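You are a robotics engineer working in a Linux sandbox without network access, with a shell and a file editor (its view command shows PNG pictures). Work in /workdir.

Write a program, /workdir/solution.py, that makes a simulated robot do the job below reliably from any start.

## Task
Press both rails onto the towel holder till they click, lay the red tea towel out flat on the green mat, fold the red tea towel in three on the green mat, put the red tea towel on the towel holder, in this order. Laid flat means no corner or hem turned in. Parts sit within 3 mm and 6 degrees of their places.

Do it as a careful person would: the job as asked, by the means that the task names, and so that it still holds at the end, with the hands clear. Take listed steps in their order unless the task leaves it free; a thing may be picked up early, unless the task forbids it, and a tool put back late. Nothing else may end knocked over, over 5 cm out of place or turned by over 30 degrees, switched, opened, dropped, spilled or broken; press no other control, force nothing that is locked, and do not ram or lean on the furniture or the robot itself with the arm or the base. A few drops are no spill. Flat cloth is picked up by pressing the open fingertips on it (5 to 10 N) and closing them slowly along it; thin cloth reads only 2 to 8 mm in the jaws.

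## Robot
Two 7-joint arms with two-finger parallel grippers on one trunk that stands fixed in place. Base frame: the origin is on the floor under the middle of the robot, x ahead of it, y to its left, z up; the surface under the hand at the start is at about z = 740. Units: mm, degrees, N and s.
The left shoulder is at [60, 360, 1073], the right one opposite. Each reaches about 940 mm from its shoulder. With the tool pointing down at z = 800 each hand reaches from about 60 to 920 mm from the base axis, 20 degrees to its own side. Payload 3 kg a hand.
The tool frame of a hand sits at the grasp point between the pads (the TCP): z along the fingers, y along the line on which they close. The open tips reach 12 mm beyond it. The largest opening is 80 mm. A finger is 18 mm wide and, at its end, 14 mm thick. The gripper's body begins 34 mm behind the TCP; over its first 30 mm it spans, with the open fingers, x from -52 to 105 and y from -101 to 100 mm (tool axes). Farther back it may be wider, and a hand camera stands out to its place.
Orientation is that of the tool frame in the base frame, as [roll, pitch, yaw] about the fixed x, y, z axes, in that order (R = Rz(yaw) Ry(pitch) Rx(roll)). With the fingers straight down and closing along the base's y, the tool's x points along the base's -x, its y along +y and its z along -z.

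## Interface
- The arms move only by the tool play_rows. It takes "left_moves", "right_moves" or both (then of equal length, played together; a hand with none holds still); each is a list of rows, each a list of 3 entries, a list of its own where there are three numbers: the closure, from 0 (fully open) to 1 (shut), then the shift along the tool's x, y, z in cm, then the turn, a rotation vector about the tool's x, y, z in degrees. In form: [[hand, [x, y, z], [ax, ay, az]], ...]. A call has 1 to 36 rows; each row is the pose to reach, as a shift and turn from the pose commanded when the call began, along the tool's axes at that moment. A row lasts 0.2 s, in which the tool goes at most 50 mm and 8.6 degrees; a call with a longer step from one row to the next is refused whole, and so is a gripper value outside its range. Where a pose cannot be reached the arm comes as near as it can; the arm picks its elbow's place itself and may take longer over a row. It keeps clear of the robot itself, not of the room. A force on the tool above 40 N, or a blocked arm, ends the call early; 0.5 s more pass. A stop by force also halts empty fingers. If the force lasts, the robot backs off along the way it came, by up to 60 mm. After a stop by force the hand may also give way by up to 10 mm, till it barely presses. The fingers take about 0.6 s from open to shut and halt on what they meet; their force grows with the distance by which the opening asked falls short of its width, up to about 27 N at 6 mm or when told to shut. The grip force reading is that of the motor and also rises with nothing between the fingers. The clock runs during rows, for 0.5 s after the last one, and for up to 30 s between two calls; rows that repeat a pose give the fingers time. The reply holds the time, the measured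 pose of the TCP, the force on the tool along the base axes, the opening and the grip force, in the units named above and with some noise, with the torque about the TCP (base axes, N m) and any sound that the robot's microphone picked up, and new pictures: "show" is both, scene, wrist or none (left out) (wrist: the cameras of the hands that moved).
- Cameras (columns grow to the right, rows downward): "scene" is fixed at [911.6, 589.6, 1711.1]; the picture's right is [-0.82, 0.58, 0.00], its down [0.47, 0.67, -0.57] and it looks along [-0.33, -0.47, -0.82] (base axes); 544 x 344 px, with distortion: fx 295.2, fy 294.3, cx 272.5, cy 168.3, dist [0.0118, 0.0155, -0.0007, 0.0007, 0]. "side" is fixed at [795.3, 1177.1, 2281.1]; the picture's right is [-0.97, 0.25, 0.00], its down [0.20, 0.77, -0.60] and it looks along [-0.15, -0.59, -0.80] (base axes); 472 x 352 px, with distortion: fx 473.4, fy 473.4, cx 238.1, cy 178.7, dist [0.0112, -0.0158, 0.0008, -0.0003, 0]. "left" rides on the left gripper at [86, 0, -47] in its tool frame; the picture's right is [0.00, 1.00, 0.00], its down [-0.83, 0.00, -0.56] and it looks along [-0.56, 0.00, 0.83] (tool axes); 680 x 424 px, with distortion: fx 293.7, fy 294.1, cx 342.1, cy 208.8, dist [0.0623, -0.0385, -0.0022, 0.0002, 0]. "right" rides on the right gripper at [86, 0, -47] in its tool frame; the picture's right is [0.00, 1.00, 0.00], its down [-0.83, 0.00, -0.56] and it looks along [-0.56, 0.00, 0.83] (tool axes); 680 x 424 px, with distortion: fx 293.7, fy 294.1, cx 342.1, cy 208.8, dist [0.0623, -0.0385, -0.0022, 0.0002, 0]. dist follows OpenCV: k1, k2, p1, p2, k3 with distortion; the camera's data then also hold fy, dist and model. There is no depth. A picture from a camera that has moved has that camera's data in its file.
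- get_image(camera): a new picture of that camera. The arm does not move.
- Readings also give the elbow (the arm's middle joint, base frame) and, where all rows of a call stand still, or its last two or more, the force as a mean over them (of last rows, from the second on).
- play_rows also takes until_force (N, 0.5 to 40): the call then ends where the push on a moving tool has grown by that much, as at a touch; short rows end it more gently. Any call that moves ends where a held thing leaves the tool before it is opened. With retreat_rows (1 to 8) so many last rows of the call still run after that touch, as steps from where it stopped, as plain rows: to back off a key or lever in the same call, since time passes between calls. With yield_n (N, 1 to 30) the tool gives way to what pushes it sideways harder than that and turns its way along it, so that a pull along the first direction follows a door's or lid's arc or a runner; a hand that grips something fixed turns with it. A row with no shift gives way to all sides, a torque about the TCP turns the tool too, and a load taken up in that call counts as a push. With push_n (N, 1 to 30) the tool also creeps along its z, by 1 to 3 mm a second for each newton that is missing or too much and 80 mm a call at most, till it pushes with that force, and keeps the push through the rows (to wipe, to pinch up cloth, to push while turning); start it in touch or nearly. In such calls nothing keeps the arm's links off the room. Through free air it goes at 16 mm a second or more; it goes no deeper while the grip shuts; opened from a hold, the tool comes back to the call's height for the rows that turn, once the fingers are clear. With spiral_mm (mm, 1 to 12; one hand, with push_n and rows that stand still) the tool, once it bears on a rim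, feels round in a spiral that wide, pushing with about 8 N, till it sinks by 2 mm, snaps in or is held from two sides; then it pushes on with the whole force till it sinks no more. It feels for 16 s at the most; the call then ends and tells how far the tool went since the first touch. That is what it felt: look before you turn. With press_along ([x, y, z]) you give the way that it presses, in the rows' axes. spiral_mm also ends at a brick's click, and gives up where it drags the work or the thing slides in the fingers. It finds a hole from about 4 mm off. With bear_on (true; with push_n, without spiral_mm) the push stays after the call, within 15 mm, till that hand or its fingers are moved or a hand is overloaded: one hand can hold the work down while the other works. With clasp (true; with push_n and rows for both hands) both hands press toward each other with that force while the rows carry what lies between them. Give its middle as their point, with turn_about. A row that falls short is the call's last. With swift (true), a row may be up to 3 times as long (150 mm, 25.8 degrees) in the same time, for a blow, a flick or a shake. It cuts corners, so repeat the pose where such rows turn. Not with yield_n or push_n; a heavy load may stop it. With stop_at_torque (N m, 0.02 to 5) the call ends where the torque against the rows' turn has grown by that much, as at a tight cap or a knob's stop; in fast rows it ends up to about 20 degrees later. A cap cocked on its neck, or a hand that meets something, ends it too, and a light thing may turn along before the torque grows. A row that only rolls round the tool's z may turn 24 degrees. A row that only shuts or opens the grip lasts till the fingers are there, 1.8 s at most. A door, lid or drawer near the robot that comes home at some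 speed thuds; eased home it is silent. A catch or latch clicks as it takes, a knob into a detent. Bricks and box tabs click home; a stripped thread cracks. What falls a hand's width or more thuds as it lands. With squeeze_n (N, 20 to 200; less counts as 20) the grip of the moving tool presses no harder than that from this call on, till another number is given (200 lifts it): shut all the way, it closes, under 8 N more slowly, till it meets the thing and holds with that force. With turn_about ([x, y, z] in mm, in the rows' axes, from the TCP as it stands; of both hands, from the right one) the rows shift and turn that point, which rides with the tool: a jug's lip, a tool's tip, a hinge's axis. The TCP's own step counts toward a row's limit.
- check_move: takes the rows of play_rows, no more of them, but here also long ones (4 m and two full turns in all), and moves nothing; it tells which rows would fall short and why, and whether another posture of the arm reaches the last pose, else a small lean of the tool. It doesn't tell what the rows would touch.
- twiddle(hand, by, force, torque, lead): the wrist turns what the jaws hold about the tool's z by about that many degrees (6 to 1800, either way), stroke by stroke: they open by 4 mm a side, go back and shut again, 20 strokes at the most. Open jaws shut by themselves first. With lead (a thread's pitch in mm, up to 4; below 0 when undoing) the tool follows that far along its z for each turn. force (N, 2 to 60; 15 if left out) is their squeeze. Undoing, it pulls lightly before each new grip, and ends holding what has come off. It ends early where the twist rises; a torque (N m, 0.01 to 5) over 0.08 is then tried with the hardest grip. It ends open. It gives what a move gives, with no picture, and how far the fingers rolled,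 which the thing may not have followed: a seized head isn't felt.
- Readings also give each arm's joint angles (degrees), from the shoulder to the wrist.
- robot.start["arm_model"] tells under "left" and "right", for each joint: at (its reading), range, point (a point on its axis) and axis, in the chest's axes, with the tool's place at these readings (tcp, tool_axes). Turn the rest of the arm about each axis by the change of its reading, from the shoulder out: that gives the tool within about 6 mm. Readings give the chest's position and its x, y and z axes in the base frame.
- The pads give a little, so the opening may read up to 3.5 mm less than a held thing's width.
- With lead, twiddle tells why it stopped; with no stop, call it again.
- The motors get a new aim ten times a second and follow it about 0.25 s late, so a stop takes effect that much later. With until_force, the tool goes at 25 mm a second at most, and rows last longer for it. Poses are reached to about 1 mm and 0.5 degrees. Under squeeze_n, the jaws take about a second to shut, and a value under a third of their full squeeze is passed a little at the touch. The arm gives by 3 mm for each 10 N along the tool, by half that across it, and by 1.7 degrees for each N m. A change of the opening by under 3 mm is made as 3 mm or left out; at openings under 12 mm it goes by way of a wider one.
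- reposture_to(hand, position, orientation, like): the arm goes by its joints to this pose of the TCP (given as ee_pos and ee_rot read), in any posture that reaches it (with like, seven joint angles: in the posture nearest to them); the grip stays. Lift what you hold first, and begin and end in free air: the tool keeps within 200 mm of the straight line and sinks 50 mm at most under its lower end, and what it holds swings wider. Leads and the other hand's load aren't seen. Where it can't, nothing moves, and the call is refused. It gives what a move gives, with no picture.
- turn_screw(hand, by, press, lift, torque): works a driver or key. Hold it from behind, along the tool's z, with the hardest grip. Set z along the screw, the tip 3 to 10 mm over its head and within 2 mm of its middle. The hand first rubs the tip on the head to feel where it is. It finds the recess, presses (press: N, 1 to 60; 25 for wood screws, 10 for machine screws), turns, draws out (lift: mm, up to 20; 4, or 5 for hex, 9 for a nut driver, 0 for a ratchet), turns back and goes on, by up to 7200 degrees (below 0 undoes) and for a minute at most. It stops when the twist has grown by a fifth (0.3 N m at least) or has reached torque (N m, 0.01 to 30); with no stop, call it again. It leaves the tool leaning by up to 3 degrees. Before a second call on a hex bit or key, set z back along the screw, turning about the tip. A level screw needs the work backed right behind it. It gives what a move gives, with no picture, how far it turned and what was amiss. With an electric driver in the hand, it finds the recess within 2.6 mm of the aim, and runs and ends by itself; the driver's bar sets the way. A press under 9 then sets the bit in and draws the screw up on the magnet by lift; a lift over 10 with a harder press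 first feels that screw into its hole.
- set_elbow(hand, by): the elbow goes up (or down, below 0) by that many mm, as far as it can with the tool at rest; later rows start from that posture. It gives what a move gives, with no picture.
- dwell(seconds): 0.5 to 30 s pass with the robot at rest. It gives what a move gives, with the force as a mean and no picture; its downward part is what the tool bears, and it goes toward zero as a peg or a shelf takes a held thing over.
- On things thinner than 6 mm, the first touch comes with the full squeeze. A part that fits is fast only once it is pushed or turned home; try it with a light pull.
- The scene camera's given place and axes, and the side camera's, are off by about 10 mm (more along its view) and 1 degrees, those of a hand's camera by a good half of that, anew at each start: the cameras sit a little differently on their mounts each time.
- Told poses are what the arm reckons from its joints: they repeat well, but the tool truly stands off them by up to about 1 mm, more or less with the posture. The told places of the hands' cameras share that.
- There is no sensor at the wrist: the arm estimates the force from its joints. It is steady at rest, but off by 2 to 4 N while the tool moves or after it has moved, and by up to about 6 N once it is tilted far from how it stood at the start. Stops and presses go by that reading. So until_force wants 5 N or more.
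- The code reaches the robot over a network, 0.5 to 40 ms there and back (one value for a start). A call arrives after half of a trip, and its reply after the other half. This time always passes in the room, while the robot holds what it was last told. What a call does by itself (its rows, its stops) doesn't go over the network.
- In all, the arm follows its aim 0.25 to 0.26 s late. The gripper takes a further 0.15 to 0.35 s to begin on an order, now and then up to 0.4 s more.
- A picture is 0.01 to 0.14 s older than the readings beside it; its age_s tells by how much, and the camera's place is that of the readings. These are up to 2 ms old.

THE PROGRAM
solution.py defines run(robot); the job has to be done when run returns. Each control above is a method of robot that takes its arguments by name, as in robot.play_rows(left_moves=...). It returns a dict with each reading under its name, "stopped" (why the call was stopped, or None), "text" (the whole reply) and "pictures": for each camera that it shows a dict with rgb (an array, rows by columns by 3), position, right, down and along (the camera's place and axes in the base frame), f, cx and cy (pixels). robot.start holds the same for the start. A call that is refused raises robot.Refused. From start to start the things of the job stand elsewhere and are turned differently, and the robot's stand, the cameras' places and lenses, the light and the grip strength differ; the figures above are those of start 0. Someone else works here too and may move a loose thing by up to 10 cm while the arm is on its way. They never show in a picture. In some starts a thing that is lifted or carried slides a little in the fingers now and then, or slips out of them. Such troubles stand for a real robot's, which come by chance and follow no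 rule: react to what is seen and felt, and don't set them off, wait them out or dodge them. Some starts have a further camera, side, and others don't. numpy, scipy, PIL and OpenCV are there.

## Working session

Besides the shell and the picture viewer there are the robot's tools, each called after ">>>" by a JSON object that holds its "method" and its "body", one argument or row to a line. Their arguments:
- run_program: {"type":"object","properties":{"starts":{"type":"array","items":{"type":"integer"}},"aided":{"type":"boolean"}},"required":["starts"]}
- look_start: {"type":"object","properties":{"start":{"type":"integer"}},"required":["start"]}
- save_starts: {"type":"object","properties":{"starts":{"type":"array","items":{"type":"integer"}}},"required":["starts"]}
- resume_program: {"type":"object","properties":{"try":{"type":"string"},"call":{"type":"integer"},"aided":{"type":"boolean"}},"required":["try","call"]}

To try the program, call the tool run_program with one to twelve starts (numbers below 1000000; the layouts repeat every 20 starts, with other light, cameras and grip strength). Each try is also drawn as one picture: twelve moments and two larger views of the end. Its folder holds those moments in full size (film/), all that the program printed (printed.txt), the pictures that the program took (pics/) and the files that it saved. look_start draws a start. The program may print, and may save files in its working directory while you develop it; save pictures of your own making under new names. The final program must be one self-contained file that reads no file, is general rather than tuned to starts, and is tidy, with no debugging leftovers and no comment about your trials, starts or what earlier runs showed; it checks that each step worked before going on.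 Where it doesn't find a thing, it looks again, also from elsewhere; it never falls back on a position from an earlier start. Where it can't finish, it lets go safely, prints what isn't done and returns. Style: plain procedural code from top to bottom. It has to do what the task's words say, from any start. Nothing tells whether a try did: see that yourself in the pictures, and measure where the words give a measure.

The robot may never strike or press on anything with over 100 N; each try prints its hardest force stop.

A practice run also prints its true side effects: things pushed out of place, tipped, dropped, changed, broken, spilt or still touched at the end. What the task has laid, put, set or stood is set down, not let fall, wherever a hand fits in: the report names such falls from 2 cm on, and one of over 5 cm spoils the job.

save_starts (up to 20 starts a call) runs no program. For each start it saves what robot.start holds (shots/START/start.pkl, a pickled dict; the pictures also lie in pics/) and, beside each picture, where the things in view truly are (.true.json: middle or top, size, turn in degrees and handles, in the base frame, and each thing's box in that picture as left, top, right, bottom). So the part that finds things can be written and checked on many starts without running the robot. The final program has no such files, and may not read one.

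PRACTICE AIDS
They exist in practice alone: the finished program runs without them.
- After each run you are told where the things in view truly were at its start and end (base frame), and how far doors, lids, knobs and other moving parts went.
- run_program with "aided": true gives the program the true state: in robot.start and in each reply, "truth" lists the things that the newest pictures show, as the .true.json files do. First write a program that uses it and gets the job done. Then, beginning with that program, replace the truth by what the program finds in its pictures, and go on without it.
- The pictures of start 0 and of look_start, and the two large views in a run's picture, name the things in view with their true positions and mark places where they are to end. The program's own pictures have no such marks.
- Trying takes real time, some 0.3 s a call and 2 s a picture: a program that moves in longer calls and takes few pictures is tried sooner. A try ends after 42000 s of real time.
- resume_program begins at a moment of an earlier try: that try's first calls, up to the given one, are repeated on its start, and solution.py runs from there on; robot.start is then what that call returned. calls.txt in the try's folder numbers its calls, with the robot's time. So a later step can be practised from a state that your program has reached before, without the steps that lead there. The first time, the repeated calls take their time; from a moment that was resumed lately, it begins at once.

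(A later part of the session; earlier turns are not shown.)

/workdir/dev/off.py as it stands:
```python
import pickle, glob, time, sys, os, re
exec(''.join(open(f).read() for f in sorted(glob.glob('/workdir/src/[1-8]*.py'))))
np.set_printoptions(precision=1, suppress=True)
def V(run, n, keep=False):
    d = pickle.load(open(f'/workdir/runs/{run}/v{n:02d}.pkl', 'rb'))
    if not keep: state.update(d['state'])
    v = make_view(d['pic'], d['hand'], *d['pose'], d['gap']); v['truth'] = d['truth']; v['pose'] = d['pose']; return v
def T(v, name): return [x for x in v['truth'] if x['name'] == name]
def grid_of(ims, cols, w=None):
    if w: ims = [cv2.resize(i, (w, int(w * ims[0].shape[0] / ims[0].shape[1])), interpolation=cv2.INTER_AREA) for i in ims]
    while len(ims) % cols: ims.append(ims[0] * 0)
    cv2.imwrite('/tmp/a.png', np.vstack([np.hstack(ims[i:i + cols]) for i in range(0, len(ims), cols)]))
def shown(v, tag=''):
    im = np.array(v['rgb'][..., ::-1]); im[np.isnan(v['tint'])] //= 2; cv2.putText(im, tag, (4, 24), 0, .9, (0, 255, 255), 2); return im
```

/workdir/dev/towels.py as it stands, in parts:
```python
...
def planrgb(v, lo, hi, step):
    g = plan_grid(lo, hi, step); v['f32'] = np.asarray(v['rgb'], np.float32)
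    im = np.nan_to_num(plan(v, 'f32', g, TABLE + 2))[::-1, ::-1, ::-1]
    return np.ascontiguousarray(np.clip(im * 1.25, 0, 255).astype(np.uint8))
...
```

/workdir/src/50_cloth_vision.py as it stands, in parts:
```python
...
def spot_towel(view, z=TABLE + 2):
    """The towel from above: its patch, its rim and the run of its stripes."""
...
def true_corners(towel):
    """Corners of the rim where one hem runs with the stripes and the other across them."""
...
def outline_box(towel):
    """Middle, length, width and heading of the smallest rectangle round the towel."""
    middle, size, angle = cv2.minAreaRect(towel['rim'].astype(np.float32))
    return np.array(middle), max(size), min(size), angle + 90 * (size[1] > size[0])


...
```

```bash
cd /workdir && for s in 020_start* ; do :; done; for d in runs/020_start* runs/018_start14 runs/013_start*; do echo "== $d"; grep -E "heard: (pop|snap)|> slide_holder|< slide_holder" $d/log.txt | sed -E 's/  +/ /g' | cut -c1-170; done | head -150
```

```text
== runs/020_start20
 81.0 337 ! call 63 {'push_n': 30} r [540.4, -412.5, 785.5] F[-12.8, 0.0, 29.7] w17.8 miss 1 ['heard: snap']
 114.7 483 ! call 89 {'until_force': 6} r [410.2, -258.7, 787.4] F[-2.9, 0.8, -3.8] w17.8 miss 18 stopped in row 6 (right hand): the force on the tool changed by as much 
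 122.6 515 > slide_holder ([474.9, -432.3] 40.7)
 137.4 563 < slide_holder True w 14.0 14.0
== runs/020_start21
 35.5 138 ! call 26 {'push_n': 22} r [707.5, -125.4, 787.6] F[-12.0, -1.1, 22.3] w18.1 miss 1 ['heard: snap']
 54.0 204 ! call 38 {'until_force': 6} r [581.2, -281.4, 787.4] F[1.6, 3.0, -0.6] w18.1 miss 18 stopped in row 6 (right hand): the force on the tool changed by as much as
 62.4 236 > slide_holder ([644.1, -384.0] 141.3)
 81.1 303 < slide_holder True w 13.7 14.1
 166.7 924 > slide_holder ([644.1, -202.3] 141.3)
 172.5 943 ! call 99 {} r [706.2, -304.4, 792.6] F[-0.1, 0.2, 1.4] w18.1 miss 1 ['heard: pop']
 177.8 970 ! call 101 {} r [706.8, -125.7, 792.9] F[0.8, 2.4, -0.2] w44.1 miss 0 ['heard: snap']
 182.1 983 < slide_holder True w 14.1 14.1
== runs/020_start22
 40.4 136 ! call 29 {'until_force': 6} r [643.7, -362.0, 787.1] F[0.9, 2.4, -1.4] w17.9 miss 18 stopped in row 6 (right hand): the force on the tool changed by as much as
 169.4 634 ! call 114 {'until_force': 6} r [443.4, -366.9, 787.4] F[-1.2, 3.7, -2.3] w17.9 miss 18 stopped in row 6 (right hand): the force on the tool changed by as much
 178.8 664 > slide_holder ([543.3, -456.7] 91.2)
 188.2 695 ! call 125 {} r [643.4, -454.4, 793.7] F[-0.7, 3.4, -1.8] w18.6 miss 1 ['heard: pop']
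 209.6 768 < slide_holder True w 14.0 14.0
 547.6 3790 > slide_holder ([543.3, -364.0] 91.2)
 578.4 3918 < slide_holder True w 14.5 13.8
 621.6 4210 > slide_holder ([543.5, -464.5] 95.6)
 671.5 4433 < slide_holder True w 14.5 14.5
== runs/020_start23
 26.7 96 ! call 20 {'push_n': 22} r [441.3, -343.9, 786.8] F[-9.0, -0.1, 22.7] w17.9 miss 1 ['heard: snap']
 56.6 218 ! call 41 {'push_n': 22} r [460.9, -144.7, 786.6] F[-8.2, -1.9, 22.2] w17.9 miss 2 ['heard: snap']
 63.0 239 > slide_holder ([450.8, -354.0] 174.1)
 72.5 273 ! call 51 {} r [461.7, -252.5, 793.6] F[-1.2, 4.4, 1.4] w17.9 miss 2 ['heard: pop']
 80.0 300 < slide_holder True w 14.0 14.0
 237.9 1522 > slide_holder ([450.8, -244.1] 174.1)
 251.8 1578 < slide_holder True w 14.3 14.0
== runs/020_start24
 34.6 135 ! call 23 {'push_n': 30} r [472.5, -532.7, 786.9] F[-13.0, 0.7, 29.4] w18.0 miss 1 ['heard: snap']
 108.8 452 ! call 78 {'push_n': 22} r [528.7, -343.3, 786.8] F[-5.2, 1.2, 20.9] w18.0 miss 2 ['heard: snap']
 115.3 475 > slide_holder ([498.3, -521.3] 163.1)
 130.8 528 < slide_holder True w 14.4 14.0
 748.8 5802 > slide_holder ([498.3, -438.8] 163.1)
 757.0 5837 ! call 343 {} r [527.5, -343.4, 793.3] F[-0.9, -7.8, 2.1] w18.0 miss 1 ['heard: pop']
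 758.6 5845 ! call 344 {} r [527.4, -343.0, 793.3] F[-0.3, -3.1, 1.4] w44.0 miss 0 ['heard: snap']
 763.3 5858 < slide_holder True w 14.2 14.0
== runs/020_start25
 25.8 90 ! call 19 {'until_force': 6} r [426.5, -381.8, 786.6] F[1.9, -0.6, -3.7] w18.0 miss 18 stopped in row 6 (right hand): the force on the tool changed by as much as
 49.5 186 ! call 34 {'push_n': 30} r [625.9, -395.9, 786.4] F[-8.2, 1.7, 27.3] w18.0 miss 1 ['heard: snap']
 56.1 208 > slide_holder ([526.4, -463.4] 85.4)
 71.1 258 < slide_holder True w 13.9 13.9
 746.1 6288 > slide_holder ([526.4, -388.4] 85.4)
 762.3 6350 < slide_holder True w 13.6 13.9
== runs/020_start26
 74.8 328 ! call 62 {'push_n': 22} r [503.2, -391.0, 786.7] F[-5.7, -2.0, 23.0] w18.0 miss 2 ['heard: snap']
== runs/020_start27
 26.4 90 ! call 19 {'until_force': 6} r [534.0, -391.0, 787.2] F[-1.2, 1.6, -2.3] w18.0 miss 18 stopped in row 7 (right hand): the force on the tool changed by as much as
 62.6 247 ! call 45 {'push_n': 22} r [632.3, -216.7, 787.2] F[-5.6, 1.8, 20.3] w18.0 miss 1 ['heard: snap']
 68.6 266 > slide_holder ([582.9, -382.1] 150.9)
 83.2 317 < slide_holder True w 14.0 14.0
 579.0 4571 > slide_holder ([582.9, -302.8] 150.9)
 592.1 4615 < slide_holder False w 14.2 13.7
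== runs/020_start30
 26.9 92 ! call 19 {'until_force': 6} r [452.7, -495.5, 786.7] F[-0.2, -2.3, -2.4] w17.9 miss 18 stopped in row 6 (right hand): the force on the tool changed by as much a
 49.0 182 ! call 33 {'push_n': 22} r [621.1, -387.6, 787.8] F[-12.1, 1.7, 23.7] w17.9 miss 1 ['heard: snap']
 55.0 202 > slide_holder ([537.0, -478.1] 122.6)
 68.9 249 < slide_holder True w 13.5 14.0
 637.4 5255 > slide_holder ([537.0, -440.8] 122.6)
 645.2 5285 ! call 253 {} r [621.1, -388.1, 792.9] F[-1.3, -4.7, 1.4] w17.9 miss 2 ['heard: pop']
 647.2 5293 ! call 254 {} r [621.1, -388.1, 792.9] F[-1.4, -1.1, 1.3] w43.9 miss 0 ['heard: snap']
 651.8 5306 < slide_holder True w 13.5 14.0
== runs/020_start33
 38.4 154 ! call 31 {'until_force': 6} r [620.2, -339.6, 786.3] F[0.2, 0.2, 0.5] w18.0 miss 17 stopped in row 7 (right hand): the force on the tool changed by as much as 
 58.2 228 ! call 44 {'until_force': 6} r [425.9, -290.2, 786.9] F[-0.5, 0.4, -1.7] w18.0 miss 18 stopped in row 6 (right hand): the force on the tool changed by as much a
 66.3 258 > slide_holder ([522.8, -426.3] 75.7)
 81.3 310 < slide_holder True w 14.1 13.9
 783.4 6343 > slide_holder ([522.8, -314.2] 75.7)
 803.9 6420 < slide_holder True w 14.5 14.1
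== runs/020_start35
 44.8 160 ! call 34 {'push_n': 22} r [456.0, -316.1, 786.4] F[-3.8, 0.9, 21.0] w18.1 miss 1 ['heard: snap']
== runs/020_start38
 91.4 377 ! call 73 {'until_force': 6} r [537.2, -427.9, 787.2] F[-0.2, 0.2, -1.3] w17.8 miss 18 stopped in row 6 (right hand): the force on the tool changed by as much a
 127.3 523 ! call 100 {'until_force': 6} r [362.0, -331.1, 785.9] F[-0.4, -0.5, -3.2] w17.8 miss 17 stopped in row 7 (right hand): the force on the tool changed by as muc
 135.6 551 > slide_holder ([447.1, -476.2] 61.6)
 152.9 609 < slide_holder True w 13.6 14.0
 657.9 4775 > slide_holder ([447.1, -379.3] 61.6)
 674.2 4831 < slide_holder True w 14.0 14.0
== runs/018_start14
 289.2 231 > slide_holder ([693.0, -396.0] 163.2)
 306.5 292 < slide_holder True w 13.8 14.0
== runs/013_start0
 79.5 399 ! call 62 {'push_n': 22} r [541.1, -410.5, 788.5] F[-9.6, 1.7, 21.3] w18.2 miss 2 ['heard: snap']
 101.8 491 ! call 77 {'push_n': 22} r [409.0, -258.5, 786.4] F[-6.1, -7.6, 20.0] w18.2 miss 6 ['heard: snap']
 117.1 551 > slide_holder ([474.5, -429.9] 41.4)
 126.8 585 ! call 93 {} r [409.4, -353.5, 793.5] F[-0.3, 6.1, -1.5] w18.2 miss 1 ['heard: pop']
 128.5 592 ! call 94 {} r [409.3, -353.7, 793.4] F[-1.4, 1.3, -2.0] w43.9 miss 0 ['heard: snap']
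 138.5 624 < slide_holder True w 13.9 13.9
== runs/013_start1
 27.1 117 ! call 19 {'until_force': 6} r [579.5, -280.1, 786.5] F[2.1, -0.3, -2.0] w18.0 miss 18 stopped in row 6 (right hand): the force on the tool changed by as much a
 60.4 287 ! call 43 {'push_n': 22} r [704.4, -124.1, 787.1] F[-5.8, -4.6, 22.6] w18.0 miss 1 ['heard: snap']
 71.7 332 > slide_holder ([642.3, -382.2] 141.0)
 89.9 396 < slide_holder False w 14.1 14.1
== runs/013_start14
 32.6 134 ! call 22 {'push_n': 22} r [664.5, -492.2, 786.4] F[-5.5, -1.8, 20.9] w18.0 miss 1 ['heard: snap']
 53.2 226 ! call 35 {'push_n': 22} r [723.3, -301.3, 787.9] F[-5.8, -0.2, 21.1] w18.0 miss 1 ['heard: snap']
 59.6 253 > slide_holder ([693.6, -521.6] 162.9)
 76.2 320 < slide_holder True w 14.0 14.0
== runs/013_start19
 31.6 153 ! call 23 {'push_n': 30} r [733.5, -552.7, 786.4] F[-7.6, 2.5, 29.6] w17.9 miss 1 ['heard: snap']
 89.3 439 ! call 66 {'push_n': 22} r [638.0, -378.3, 785.9] F[-6.7, 0.8, 21.5] w17.9 miss 1 ['heard: snap']
 97.5 474 > slide_holder ([686.5, -484.5] 28.8)
 111.8 528 < slide_holder True w 14.1 14.1
== runs/013_start2
 25.6 109 ! call 19 {'until_force': 6} r [444.7, -364.6, 787.2] F[-0.2, 0.1, -3.2] w18.0 miss 18 stopped in row 6 (right hand): the force on the tool changed by as much a
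 194.7 874 ! call 158 {'until_force': 6} r [665.6, -366.8, 786.2] F[2.7, -0.5, -0.8] w18.0 miss 17 stopped in row 7 (right hand): the force on the tool changed by as much
 202.5 899 > slide_holder ([565.2, -454.4] 90.0)
 217.7 956 < slide_holder True w 14.2 13.9
== runs/013_start3
 29.8 129 ! call 23 {'until_force': 6} r [440.6, -343.6, 786.2] F[1.3, -2.1, -2.8] w18.0 miss 17 stopped in row 7 (right hand): the force on the tool changed by as much a
 57.9 268 ! call 43 {'push_n': 22} r [461.9, -145.0, 787.1] F[-4.0, -0.5, 19.4] w18.0 miss 1 ['heard: snap']
 64.3 294 > slide_holder ([450.8, -354.0] 173.7)
 99.0 397 < slide_holder False w 14.1 14.0
== runs/013_start4
 36.6 171 ! call 27 {'until_force': 6} r [470.8, -532.0, 787.4] F[-0.1, -0.2, -1.4] w18.0 miss 18 stopped in row 6 (right hand): the force on the tool changed by as much 
 57.3 268 ! call 40 {'until_force': 6} r [532.9, -341.6, 787.3] F[-0.3, -0.1, -1.7] w18.0 miss 18 stopped in row 7 (right hand): the force on the tool changed by as much 
 65.6 304 > slide_holder ([501.5, -522.1] 161.6)
 75.1 337 ! call 51 {} r [533.0, -424.1, 792.6] F[0.2, 4.1, 0.8] w18.0 miss 2 ['heard: pop']
 76.2 343 ! call 52 {} r [532.3, -426.5, 792.5] F[0.1, 0.5, -0.6] w43.9 miss 3 ['heard: snap']
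 80.7 360 < slide_holder True w 14.0 14.0
== runs/013_start5
== runs/013_start6
 27.9 117 ! call 20 {'push_n': 22} r [519.3, -387.7, 786.6] F[-5.8, -0.8, 21.6] w18.0 miss 1 ['heard: snap']
 65.1 304 ! call 47 {'push_n': 22} r [716.2, -363.0, 783.6] F[-8.2, -2.0, 21.5] w18.0 miss 1 ['heard: snap']
 81.2 352 > slide_holder ([616.9, -516.7] 96.7)
 107.5 441 < slide_holder True w 14.5 13.9
== runs/013_start7
 37.8 182 ! call 28 {'push_n': 22} r [531.2, -390.6, 787.0] F[-4.9, 0.0, 20.8] w18.0 miss 1 ['heard: snap']
 58.7 282 ! call 41 {'push_n': 22} r [632.1, -217.5, 786.4] F[-9.3, -3.7, 21.9] w18.0 miss 1 ['heard: snap']
 65.2 311 > slide_holder ([581.8, -383.9] 150.3)
 74.5 353 ! call 51 {} r [631.2, -293.1, 794.2] F[0.1, 7.1, 1.9] w18.0 miss 3 ['heard: pop']
 85.7 388 < slide_holder True w 14.4 13.9
== runs/013_start8
 42.0 213 ! call 32 {'push_n': 22} r [589.8, -481.9, 786.2] F[-11.5, 1.2, 21.0] w18.2 miss 2 ['heard: snap']
 120.8 577 ! call 93 {'push_n': 22} r [606.2, -284.6, 787.1] F[-6.1, -3.3, 20.7] w18.2 miss 1 ['heard: snap']
 132.6 618 > slide_holder ([595.9, -504.2] 174.7)
 145.7 659 ! call 110 {} r [605.6, -285.0, 793.3] F[-0.9, -1.0, -0.2] w18.2 miss 0 ['heard: pop']
 150.3 683 ! call 112 {} r [605.7, -402.1, 793.3] F[0.2, -0.7, 0.9] w43.9 miss 0 ['heard: snap']
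 154.8 698 < slide_holder True w 14.2 13.9
== runs/013_start9
 27.7 128 ! call 20 {'push_n': 22} r [533.3, -475.6, 786.6] F[-4.9, 0.2, 20.6] w18.1 miss 1 ['heard: snap']
 48.6 223 ! call 33 {'push_n': 22} r [470.1, -285.7, 787.5] F[-6.5, -3.1, 21.7] w18.1 miss 1 ['heard: snap']
 64.2 295 > slide_holder ([500.5, -522.6] 18.9)
 81.9 372 < slide_holder True w 14.2 14.1
```

```bash
cd /workdir && cat runs/020_start23/printed.txt; grep -n -B3 -A12 "heard: pop" runs/020_start23/log.txt | cut -c1-250; sed -n '/> stow_towel/,$p' runs/020_start22/log.txt | cut -c1-220 | head -60
```

```text
Not done: the towel is not laid flat, folded or on the holder.
56-  63.0  239     > take_bar (right {xy:[461.7, -144.4] z:793.5 yaw:174.0 feet:[-0.1, -1.0] support:1.01} 0 -6.0 793.0)
57-  66.2  249       photo v12 right call 47 0.22 [[396, 440, 741], [440, 369, 763], [303, 479, 786], [434, 582, 741]]
58-  70.3  260     < take_bar True w 14.0 17.9
59:  72.5  273     ! call 51 {} r [461.7, -252.5, 793.6] F[-1.2, 4.4, 1.4] w17.9 miss 2  ['heard: pop']
60-  75.1  284     > look_at_holder ()
61-  78.3  293       photo v13 right call 55 0.22 [[396, 440, 741], [440, 369, 763], [303, 479, 786], [434, 582, 741]]
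62-  80.0  299       photo v14 right call 57 0.22 [[396, 440, 741], [440, 369, 763], [303, 479, 786], [434, 582, 741]]
63-  80.0  300     < look_at_holder True w 14.0 14.0
64-  80.0  300   < slide_holder True w 14.0 14.0
65-  80.0  300   > look_at_towel ([470.1, 300.8])
66-  83.2  309     photo v15 left call 59 0.22 [[396, 440, 741], [440, 369, 763], [303, 479, 786], [434, 582, 741]]
67-  85.3  316     photo v16 left call 61 0.22 [[396, 440, 741], [440, 369, 763], [303, 479, 786], [434, 582, 741]]
68-  85.3  316   < look_at_towel {xy:[374.0, 464.2] opened:0.20 cut_off:False} w 14.0 14.0
69-  85.3  316   > lies_flat ()
70-  85.3  316   < lies_flat False w 14.0 14.0
71-  85.3  316   > choose_hem (None 0)
 547.6 3790   > stow_towel ({xy:[552.3, 17.9] opened:0.32 cut_off:False} {xy:[543.3, -364.0] z:747.0 yaw:91.2 support:0.72})
 547.6 3790     > slide_holder ([543.3, -364.0] 91.2)
 547.6 3790       > take_bar (right {xy:[642.8, -454.9] z:796.6 yaw:90.9 feet:[-1.0, -0.0] support:0.79} 0 90.9 793.0)
 550.8 3801         photo v41 right call 268 0.34 [[626, -113, 741], [622, 150, 752], [480, 157, 742], [485, -120, 743]]
 554.9 3817       < take_bar True w 14.5 17.9
 559.3 3843       > look_at_holder ()
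 562.6 3854         photo v42 right call 276 0.34 [[626, -113, 741], [622, 150, 752], [480, 157, 742], [485, -120, 743]]
 563.9 3859         photo v43 right call 278 0.34 [[626, -113, 741], [622, 150, 752], [480, 157, 742], [485, -120, 743]]
 563.9 3859       < look_at_holder True w 14.5 13.8
 563.9 3859       > take_bar (right {xy:[643.9, -380.0] z:795.6 yaw:95.9 feet:[1.0, 0.1] support:1.00} 0 95.9 793.0)
 567.1 3870         photo v44 right call 280 0.34 [[626, -113, 741], [622, 150, 752], [480, 157, 742], [485, -120, 743]]
 571.2 3885       < take_bar True w 14.5 17.9
 575.2 3909       > look_at_holder ()
 578.4 3918         photo v45 right call 288 0.34 [[626, -113, 741], [622, 150, 752], [480, 157, 742], [485, -120, 743]]
 578.4 3918       < look_at_holder True w 14.5 13.8
 578.4 3918     < slide_holder True w 14.5 13.8
 578.4 3918     > look_at_towel ([552.3, 17.9])
 581.6 3928       photo v46 left call 290 0.34 [[626, -113, 741], [622, 150, 752], [480, 157, 742], [485, -120, 743]]
 581.6 3928     < look_at_towel {xy:[552.9, 18.3] opened:0.32 cut_off:False} w 14.5 13.8
 581.6 3928     > lies_folded ()
 581.6 3928     < lies_folded True w 14.5 13.8
 581.6 3928     > carry_stack ({xy:[552.9, 18.3] opened:0.32 cut_off:False})
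 581.6 3928       > pinch ({right:([556.0, -109.2] 91.4)})
 592.9 4012         ! call 293 {'push_n': 8} r [556.8, -108.3, 755.9] F[-2.3, 2.0, 7.9] w7.8 miss 1  []
 593.8 4022       < pinch True w 14.5 7.6
 606.3 4152       ! call 297 {'push_n': 4} r [556.3, -503.1, 772.1] F[-0.6, 0.9, 0.5] w79.6 miss 3  []
 608.0 4167     < carry_stack True w 14.5 79.6
 608.0 4167     > look_at_holder ()
 611.1 4177       photo v47 right call 300 0.33 [[513, -329, 755], [500, -200, 763], [470, -253, 759], [551, -465, 755]]
 611.1 4177     < look_at_holder True w 14.5 13.8
 611.1 4177     > look_at_towel ([543.5, -375.6] right 760.0)
 612.8 4183       photo v48 right call 302 0.33 [[513, -329, 755], [500, -200, 763], [470, -253, 759], [551, -465, 755]]
 612.8 4183     < look_at_towel {xy:[542.4, -359.0] opened:0.31 cut_off:False} w 14.5 13.8
 612.8 4183     > lies_folded ()
 612.8 4183     < lies_folded False w 14.5 13.8
 612.8 4183     > look_at_towel ([542.4, -359.0])
 620.3 4205       ! call 303 {} l [184.3, -283.9, 1202.0] F[0.8, -0.1, 0.1] w14.5 r [400.1, -375.4, 1060.2] F[0.1, 1.5, -0.8] w13.8 miss 100  ['left hand out of reach, approached as far as the arm can: row 21 (row 21: th
 621.6 4209       ! elbow right [400.1, -375.5, 1060.1] [-13.1, -524.1, 1345.8] [-27.0, -429.9, 1380.0]
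 621.6 4210       photo v49 left call 305 0.33 [[513, -329, 755], [500, -200, 763], [470, -253, 759], [551, -465, 755]]
 621.6 4210     < look_at_towel {xy:[566.1, -362.1] opened:0.31 cut_off:False} w 14.5 13.8
 621.6 4210     > lies_folded ()
 621.6 4210     < lies_folded False w 14.5 13.8
 621.6 4210   < stow_towel False w 14.5 13.8
 621.6 4210   > slide_holder ([543.5, -464.5] 95.6)
 621.6 4210     > take_bar (right {xy:[642.4, -365.5] z:794.7 yaw:95.5 feet:[-1.0, -0.1] support:0.94} 0 95.5 793.0)
 626.9 4224       ! elbow right [642.2, -365.2, 885.1] [244.0, -539.0, 1275.0] [244.9, -517.0, 1291.3]
 626.9 4225       photo v50 right call 308 0.33 [[513, -329, 755], [500, -200, 763], [470, -253, 759], [551, -465, 755]]
 631.0 4239     < take_bar True w 14.5 17.9
 635.4 4277     > look_at_holder ()
 640.3 4291       photo v51 right call 316 0.33 [[516, -386, 755], [516, -256, 763], [480, -306, 759], [540, -525, 755]]
 641.5 4295       photo v52 right call 318 0.33 [[516, -386, 755], [516, -256, 763], [480, -306, 759], [540, -525, 755]]
 641.5 4295     < look_at_holder True w 14.5 13.8
 641.5 4295     > take_bar (right {xy:[640.3, -436.2] z:794.9 yaw:89.9 feet:[-1.0, 0.0] support:0.99} 0 89.9 793.0)
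 646.2 4306       ! elbow right [640.8, -436.8, 884.7] [228.0, -530.1, 1295.8] [243.1, -436.1, 1332.9]
 646.2 4308       photo v53 right call 321 0.33 [[516, -386, 755], [516, -256, 763], [480, -306, 759], [540, -525, 755]]
 650.1 4323     < take_bar True w 14.5 17.9
 653.9 4349     > look_at_holder ()
 657.0 4360       photo v54 right call 329 0.33 [[517, -399, 755], [516, -269, 762], [481, -319, 759], [541, -538, 755]]
 657.0 4360     < look_at_holder True w 14.5 13.8
 657.0 4360     > take_bar (right {xy:[638.7, -447.2] z:799.8 yaw:90.2 feet:[1.0, -0.0] support:0.96} 0 90.2 793.0)
```

```bash
cd /workdir && cat > /tmp/c1.py <<'EOF'
exec(open('/workdir/dev/off.py').read())
import multiprocessing as mp
def one(a):
    run,n,prev=a
    v=V(run,n)
    try: t=spot_towel(v)
    except Exception as e: return None
    if not t: return None
    tw=T(v,'red tea towel')
    if not tw: return None
    C=np.array(tw[0]['own_corners'])
    out=[]
    for c in true_corners(t):
        d=np.linalg.norm(C[:,:2]-c['xy'],axis=1); k=d.argmin(); d2=np.sort(d)[1]
        out.append('%d:%d/%d'%(k,d[k],d2))
    return f"{run[4:]:9s} v{n:02d} {v['hand'][0]} {prev:16s} {tw[0]['lies_open']:.2f} "+' '.join(out)
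jobs=[]
for run in sorted(os.listdir('/workdir/runs')):
    if not run.startswith('020'): continue
    prev='start'; seen=False
    for l in open(f'/workdir/runs/{run}/log.txt'):
        if 'look_at_towel' in l: seen=True
        m=re.search(r'< (hang_and_trail|hang_and_lay|fold_towel|carry_stack)',l)
        if m: prev=m.group(1)
        m=re.search(r'photo v(\d+)',l)
        if m and seen and prev in('start','hang_and_trail'): jobs.append((run,int(m.group(1)),prev))
with mp.Pool(2) as p:
    for r in p.map(one,jobs):
        if r: print(r)
EOF
time python3 /tmp/c1.py
```

```text
start20   v16 l start            0.21 1:1/93
start20   v17 l start            0.21 1:3/93
start20   v18 l hang_and_trail   0.37 2:1/203 1:90/90
start20   v19 l hang_and_trail   0.37 2:0/203 1:78/78
start20   v20 r hang_and_trail   0.37 0:2/156 1:1/187 2:54/134
start20   v26 l hang_and_trail   0.41 
start20   v27 l hang_and_trail   0.41 
start20   v28 r hang_and_trail   0.36 
start20   v31 l hang_and_trail   0.32 0:4/120
start20   v32 l hang_and_trail   0.32 0:2/120 0:76/92
start20   v33 r hang_and_trail   0.40 3:8/154 0:1/99
start20   v36 l hang_and_trail   0.36 1:66/156
start20   v37 l hang_and_trail   0.36 1:68/154
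start20   v38 l hang_and_trail   0.37 1:68/163
start20   v39 r hang_and_trail   0.30 3:19/85
start20   v48 l hang_and_trail   0.30 0:11/260
start20   v49 l hang_and_trail   0.30 3:10/122
start20   v50 r hang_and_trail   0.30 
start21   v14 l start            0.25 
start21   v15 l start            0.25 1:11/104
start21   v16 l hang_and_trail   0.32 3:1/85
start21   v17 l hang_and_trail   0.32 0:2/85 3:6/86 3:75/115
start21   v18 r hang_and_trail   0.41 0:1/161 1:1/161
start22   v28 l start            0.23 2:6/120
start22   v29 l hang_and_trail   0.42 1:0/158 1:112/119
start22   v30 r hang_and_trail   0.44 2:102/136
start22   v35 l hang_and_trail   0.47 3:8/157
start22   v36 r hang_and_trail   0.34 3:9/111
start22   v59 l hang_and_trail   0.25 2:0/125 2:108/158
start22   v62 l hang_and_trail   0.45 0:2/185
start22   v63 r hang_and_trail   0.41 3:103/145 2:2/58
start23   v15 l start            0.22 1:5/79
start23   v16 l start            0.22 1:6/89
start23   v17 l hang_and_trail   0.30 1:61/101 1:85/135
start23   v18 l hang_and_trail   0.30 3:11/32 1:53/95
start23   v19 r hang_and_trail   0.39 
start23   v22 l hang_and_trail   0.36 0:119/166
start23   v23 l hang_and_trail   0.36 0:96/144
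start23   v24 r hang_and_trail   0.38 0:3/119 0:97/119
start24   v16 l start            0.25 2:50/156
start24   v17 l start            0.25 2:50/156
start24   v18 r hang_and_trail   0.38 1:2/142 1:104/111
start24   v27 l hang_and_trail   0.30 
start24   v28 l hang_and_trail   0.30 
start24   v29 r hang_and_trail   0.51 1:1/189 0:2/189
start24   v32 l hang_and_trail   0.47 1:9/123
start24   v33 r hang_and_trail   0.37 3:118/149
start24   v36 l hang_and_trail   0.44 
start24   v37 l hang_and_trail   0.44 1:56/167
start24   v38 r hang_and_trail   0.30 0:7/61 0:79/85
start24   v41 r hang_and_trail   0.33 3:67/139 2:0/72 0:109/161
start25   v14 l start            0.20 1:48/72
start25   v15 l start            0.20 
start25   v16 r hang_and_trail   0.40 0:0/158
start25   v20 l hang_and_trail   0.34 1:70/222 2:69/109
start25   v21 l hang_and_trail   0.34 1:33/214 2:66/106 1:61/212
start25   v22 r hang_and_trail   0.39 2:6/62 0:1/56
start25   v25 r hang_and_trail   0.54 1:4/112 0:2/116 2:4/177
start25   v27 l hang_and_trail   0.37 1:1/35 0:108/142
start25   v28 r hang_and_trail   0.29 
start25   v30 l hang_and_trail   0.30 2:6/97
start25   v31 l hang_and_trail   0.30 2:5/96
start25   v32 r hang_and_trail   0.34 2:66/92
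start25   v35 l hang_and_trail   0.36 2:13/125
start25   v36 l hang_and_trail   0.36 
start25   v37 r hang_and_trail   0.30 1:18/66
start27   v14 l start            0.20 2:9/119
start27   v15 l start            0.20 2:1/115
start27   v16 l hang_and_trail   0.26 1:0/135 0:56/95
start27   v17 l hang_and_trail   0.26 1:2/135
start27   v18 r hang_and_trail   0.40 3:69/160
start30   v14 l start            0.24 
start30   v15 l start            0.24 
start30   v16 l hang_and_trail   0.46 0:3/185
start30   v17 r hang_and_trail   0.51 1:51/200 3:18/236 0:2/179
start30   v22 l hang_and_trail   0.36 1:3/144 3:4/63
start30   v23 l hang_and_trail   0.36 1:3/143 3:5/63
start30   v24 r hang_and_trail   0.30 
start33   v14 l start            0.27 3:30/156 1:6/86 2:5/140
start33   v15 l start            0.27 3:30/156 2:7/142
start33   v16 l hang_and_trail   0.38 1:0/151
start33   v17 l hang_and_trail   0.38 1:0/151
start33   v18 r hang_and_trail   0.34 
start33   v33 r hang_and_trail   0.38 1:11/49 1:119/135
start33   v36 l hang_and_trail   0.42 2:4/83
start33   v37 l hang_and_trail   0.42 2:5/83
start33   v38 r hang_and_trail   0.47 
start33   v41 r hang_and_trail   0.27 0:9/84 1:50/117
start33   v43 l hang_and_trail   0.30 2:15/124 0:13/73 1:24/99
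start33   v44 l hang_and_trail   0.30 1:25/99
start33   v45 r hang_and_trail   0.35 2:5/83
start38   v16 l start            0.23 
start38   v17 l start            0.23 
start38   v18 l hang_and_trail   0.35 3:3/91 2:2/88 2:50/133
start38   v19 l hang_and_trail   0.35 3:8/95 1:11/109 2:6/87 2:47/131
start38   v20 r hang_and_trail   0.34 3:4/189
real	0m13.173s
user	0m23.185s
sys	0m2.091s
```

```bash
cd /workdir && for s in 27 33; do echo == $s; grep -E "joint|elbow|OOR|out of reach" runs/020_start$s/log.txt | sed -E 's/out of reach, approached as far as the arm can/OOR/g; s/  +/ /g' | cut -c1-300 | head -8; done; sed -n '/ 5[34][0-9]\.[0-9] /,$p' runs/020_start27/log.txt | cut -c1-260 | head -30
```

```text
== 27
 268.0 1875 ! elbow left [437.9, 190.4, 800.5] [90.2, 127.0, 1299.9] [113.1, 147.2, 1314.0]
 286.7 2078 ! call 135 {} l [595.0, 163.3, 878.6] F[1.0, -1.3, -0.9] w2.9 r [605.9, -54.3, 870.7] F[-0.6, 3.3, -0.5] w2.5 miss 198 ['left hand OOR: row 13 (row 13: the arm would meet the other arm; short by 13.0 mm and 0.0 degrees)']
 301.1 2136 ! elbow left [606.4, 192.2, 849.8] [200.9, 158.0, 1286.9] [229.9, 231.9, 1320.9]
 568.7 4520 ! call 227 {'until_force': 5} l [338.9, 174.1, 1059.0] F[2.4, -1.3, -0.6] w2.9 r [341.7, -45.2, 1058.6] F[0.5, 3.1, -1.6] w2.9 miss 73 ['right hand OOR: row 2 (row 2: joint 5, 6 at its end (1 is at the shoulder); short by 5.0 mm and 3.0 degrees']
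 569.9 4530 ! call 228 {} l [372.2, 171.4, 1017.4] F[0.1, -1.6, -1.2] w2.9 r [347.4, -48.3, 1035.6] F[0.6, 2.7, -1.1] w2.9 miss 435 ['right hand OOR: row 3 (row 3: joint 5, 6 at its end (1 is at the shoulder); short by 31.0 mm and 5.0 degree']
 574.0 4552 ! call 230 {} l [372.4, 208.4, 1046.9] F[0.5, 0.4, -0.2] w61.9 r [353.3, -80.2, 1040.7] F[0.0, 1.6, -3.2] w61.9 miss 61 ['right hand OOR: row 5 (row 5: joint 5, 6 at its end (1 is at the shoulder); short by 21.0 mm and 1.0 degree']
 575.5 4556 ! call 231 {} l [404.1, 215.9, 1057.7] F[1.8, -0.7, 1.4] w14.2 r [370.8, -109.0, 1038.9] F[-1.5, 2.6, -0.8] w13.7 miss 263 ['right hand OOR: row 2 (row 2: joint 5, 6 at its end (1 is at the shoulder); short by 31.0 mm and 4.0 degree']
 576.5 4560 ! call 233 {} l [427.7, 200.4, 1067.7] F[0.1, -0.2, -0.5] w14.2 r [371.2, -118.5, 1038.4] F[-0.5, 1.0, -1.1] w13.7 miss 254 ['right hand OOR: row 2 (row 2: joint 5, 6 at its end (1 is at the shoulder); short by 30.0 mm and 4.0 degree']
== 33
 135.8 703 ! elbow right [440.7, 104.4, 849.9] [316.1, -296.0, 1265.0] [246.0, -232.0, 1309.1]
 452.4 3502 ! elbow right [399.0, -370.0, 1060.5] [7.9, -159.1, 1325.0] [-24.1, -290.0, 1381.1]
 456.5 3516 ! elbow right [640.9, -113.0, 851.1] [332.0, -414.9, 1244.9] [319.1, -379.9, 1270.1]
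 478.5 3733 ! elbow right [512.8, -174.4, 887.2] [264.0, -551.9, 1240.0] [202.0, -377.2, 1366.9]
 482.4 3747 ! elbow right [399.6, -370.3, 1060.8] [-6.1, -203.3, 1351.0] [-21.1, -271.9, 1377.1]
 532.6 4227 ! elbow right [464.2, -300.4, 1008.4] [101.8, -541.9, 1341.1] [64.0, -406.9, 1395.8]
 799.4 6406 ! elbow right [452.3, -295.6, 973.5] [70.9, -542.0, 1344.0] [38.9, -438.0, 1389.2]
 800.9 6410 ! elbow left [390.8, 379.7, 1000.6] [-10.9, 557.7, 1323.0] [-26.0, 426.9, 1381.2]
 530.0 4216       ! call 213 {'push_n': 8} l [482.3, -108.9, 754.7] F[-1.0, -0.1, 7.5] w2.3 r [764.1, -79.0, 755.5] F[-2.2, 2.9, 8.0] w3.2 miss 2  []
 530.9 4225     < pinch True w 2.3 3.2
 530.9 4225     > hang_and_lay ({left:-180.0 right:0.00} 180 270 [440.1, 61.6] -1.00)
 530.9 4225       > hang ({left:-180.0 right:0.00} [780.1, 61.6] 1060.0 180)
 536.6 4279         ! call 216 {'until_force': 5} l [780.1, 213.0, 1061.3] F[-0.1, -3.6, -2.7] w2.3 r [779.5, -90.8, 1061.0] F[-2.1, 3.8, -2.3] w3.1 miss 29 stopped in row 4 (right hand): the force on the tool changed by as much as was asked; the  []
 536.6 4279       < hang 148.9 w 2.3 3.1
 540.2 4312     < hang_and_lay True w 2.3 3.1
 540.2 4312     > smooth_out ({left:[0.0, 1.0] right:[0.0, -1.0]})
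 542.7 4334       ! call 218 {'push_n': 5} l [440.5, 243.0, 753.4] F[-0.8, -6.1, 5.6] w61.7 r [440.9, -120.8, 753.7] F[0.4, 3.6, 3.8] w62.3 miss 3  []
 545.2 4347     < smooth_out None w 61.7 61.9
 545.2 4347   < lay_by_hem [440.1, 61.6] w 61.7 61.9
 545.2 4347   > look_at_towel ([585.8, 86.6])
 549.7 4359     ! call 220 {} l [570.2, 127.8, 1062.6] F[2.0, -0.9, -1.0] w14.2 r [409.8, -304.1, 1003.5] F[0.9, 3.5, 1.2] w14.4 miss 99 stopped in row 20 (right hand): the arm was blocked; the commanded pose is now the measure []
 549.7 4360     photo v32 left call 221 0.9 [[439, 308, 741], [664, 270, 755], [687, -78, 741], [426, -134, 750]]
 549.7 4360   < look_at_towel {xy:[560.0, 75.8] opened:0.84 cut_off:True} w 14.2 14.4
 549.7 4360   > lies_flat ()
 549.7 4360   < lies_flat False w 14.2 14.4
 549.7 4360   > choose_hem ([440.1, 61.6] 1)
 549.7 4360   < choose_hem {length:450.0 span:345.9 inward:[-1.0, -0.1] clean:False exposed:1.00 grips:{left:{spot:([671.8, 238.6] 23.9) turn:0.00 astray:3.2 away:[0.4, -0.9]} right:{spot:([680.8, -19.4] 4.7) turn:0.00 astray:0.96 away:[-0.1, 1.0]}}} w 14.2 14
 549.7 4360   > lay_by_hem ({length:450.0 span:345.9 inward:[-1.0, -0.1] clean:False exposed:1.00 grips:{left:{spot:([671.8, 238.6] 23.9) turn:0.00 astray:3.2 away:[0.4, -0.9]} right:{spot:([680.8,
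 549.7 4360     > pinch ({left:([671.8, 238.6] 23.9) right:([680.8, -19.4] 4.7)} {left:[11.3, -25.6] right:[-2.3, 27.9]})
 561.3 4444       ! call 224 {'push_n': 8} l [685.2, 212.4, 753.8] F[0.3, -1.8, 7.7] w3.1 r [680.0, 8.7, 753.1] F[-0.2, 2.4, 9.2] w3.1 miss 3  []
 562.3 4454       ! call 225 {} l [683.4, 213.1, 759.6] F[0.9, -0.1, 0.6] w2.9 r [678.3, 8.6, 759.4] F[2.2, 3.0, -0.2] w3.1 miss 6  []
 562.3 4454     < pinch True w 2.9 3.1
 562.3 4454     > hang_and_lay ({left:0.00 right:0.00} 180 270 [680.1, 61.6] 1.00)
 562.3 4454       > hang ({left:0.00 right:0.00} [340.1, 61.6] 1060.0 180)
 568.7 4520         ! call 227 {'until_force': 5} l [338.9, 174.1, 1059.0] F[2.4, -1.3, -0.6] w2.9 r [341.7, -45.2, 1058.6] F[0.5, 3.1, -1.6] w2.9 miss 73  ['right hand out of reach, approached as far as the arm can: row 2 (row 2: joint 5, 6 at its end (1 is a
 568.7 4520       < hang 109.7 w 2.9 2.9
 569.9 4530       ! call 228 {} l [372.2, 171.4, 1017.4] F[0.1, -1.6, -1.2] w2.9 r [347.4, -48.3, 1035.6] F[0.6, 2.7, -1.1] w2.9 miss 435  ['right hand out of reach, approached as far as the arm can: row 3 (row 3: joint 5, 6 at its end (1 is at the shoulder); 
 569.9 4530     < hang_and_lay True w 2.9 2.9
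```

```bash
cd /workdir && cat > /tmp/c2.py <<'EOF'
import sys; sys.argv=['x']
exec(open('/workdir/dev/towels.py').read().split("if __name__")[0])
ims=[]
for run,n in (('020_start22',39),('020_start33',21),('020_start24',19),('020_start25',25)):
    v=V(run,n); t=spot_towel(v); c=t['xy']
    im=planrgb(v,c-[190,270],c+[190,270],0.65)
    px=lambda p:(int((c[1]+270-p[1])/0.65),int((c[0]+190-p[0])/0.65))
    for k in true_corners(t): cv2.circle(im,px(k['xy']),4,(255,255,0),1); print(run,n,k['xy'],k['misfit'])
    print(outline_box(t), t['opened'], np.array(T(v,'red tea towel')[0]['own_corners']))
    ims.append(im)
print(T(v,'red tea towel'))
grid_of(ims,2)
EOF
python3 /tmp/c2.py
```

```text
020_start22 39 [690.6 158.2] 5.217003
020_start22 39 [ 702.8 -288.9] 6.307251
020_start22 39 [424.2 149.5] 2.9333496
020_start22 39 [ 447.  -299.8] 14.95002
(array([559.8, -69.9]), 449.5609130859375, 275.982177734375, 91.65014743804932) 0.9527678571428572 [[ 444. -294.  741.]
 [ 703. -283.  753.]
 [ 692.  160.  741.]
 [ 423.  149.  741.]]
020_start33 21 [661. 193.] 2.2664337
020_start33 21 [ 608.3 -243.6] 5.45166
020_start33 21 [391.3 220.5] 1.9169769
020_start33 21 [ 386.2 -224.4] 27.727943
(array([509. , -13.3]), 447.4656982421875, 275.29052734375, 85.41682434082031) 0.9216071428571428 [[ 390.  220.  741.]
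 [ 664.  192.  741.]
 [ 607. -245.  746.]
 [ 416. -195.  742.]]
020_start24 19 [499.5 117.3] 1.6487274
020_start24 19 [ 496.3 -137.8] 3.486847
(array([596.3, -20.7]), 457.6552734375, 206.61917114257812, 87.162353515625) 0.5165357142857143 [[ 492. -135.  741.]
 [ 670. -253.  747.]
 [ 496.  119.  743.]
 [ 640.  187.  741.]]
020_start25 25 [372.4 -10.8] 6.4166946
020_start25 25 [466.7  50.6] 29.868149
020_start25 25 [622.3 327.7] 5.333542
(array([441.4, 209.4]), 454.1521301269531, 198.71694946289062, 60.62196731567383) 0.5073392857142857 [[468.  49. 743.]
 [368. -12. 741.]
 [626. 331. 741.]
 [475. 426. 751.]]
[{'name': 'red tea towel', 'centre': [443.0, 222.0, 749.0], 'corners': [[334.0, 23.0, 747.0], [368.0, -12.0, 741.0], [626.0, 331.0, 741.0], [458.0, 431.0, 766.0]], 'top_z': 776.0, 'own_corners': [[468.0, 49.0, 743.0], [368.0, -12.0, 741.0], [626.0, 331.0, 741.0], [475.0, 426.0, 751.0]], 'lies_open': 0.54}]
```

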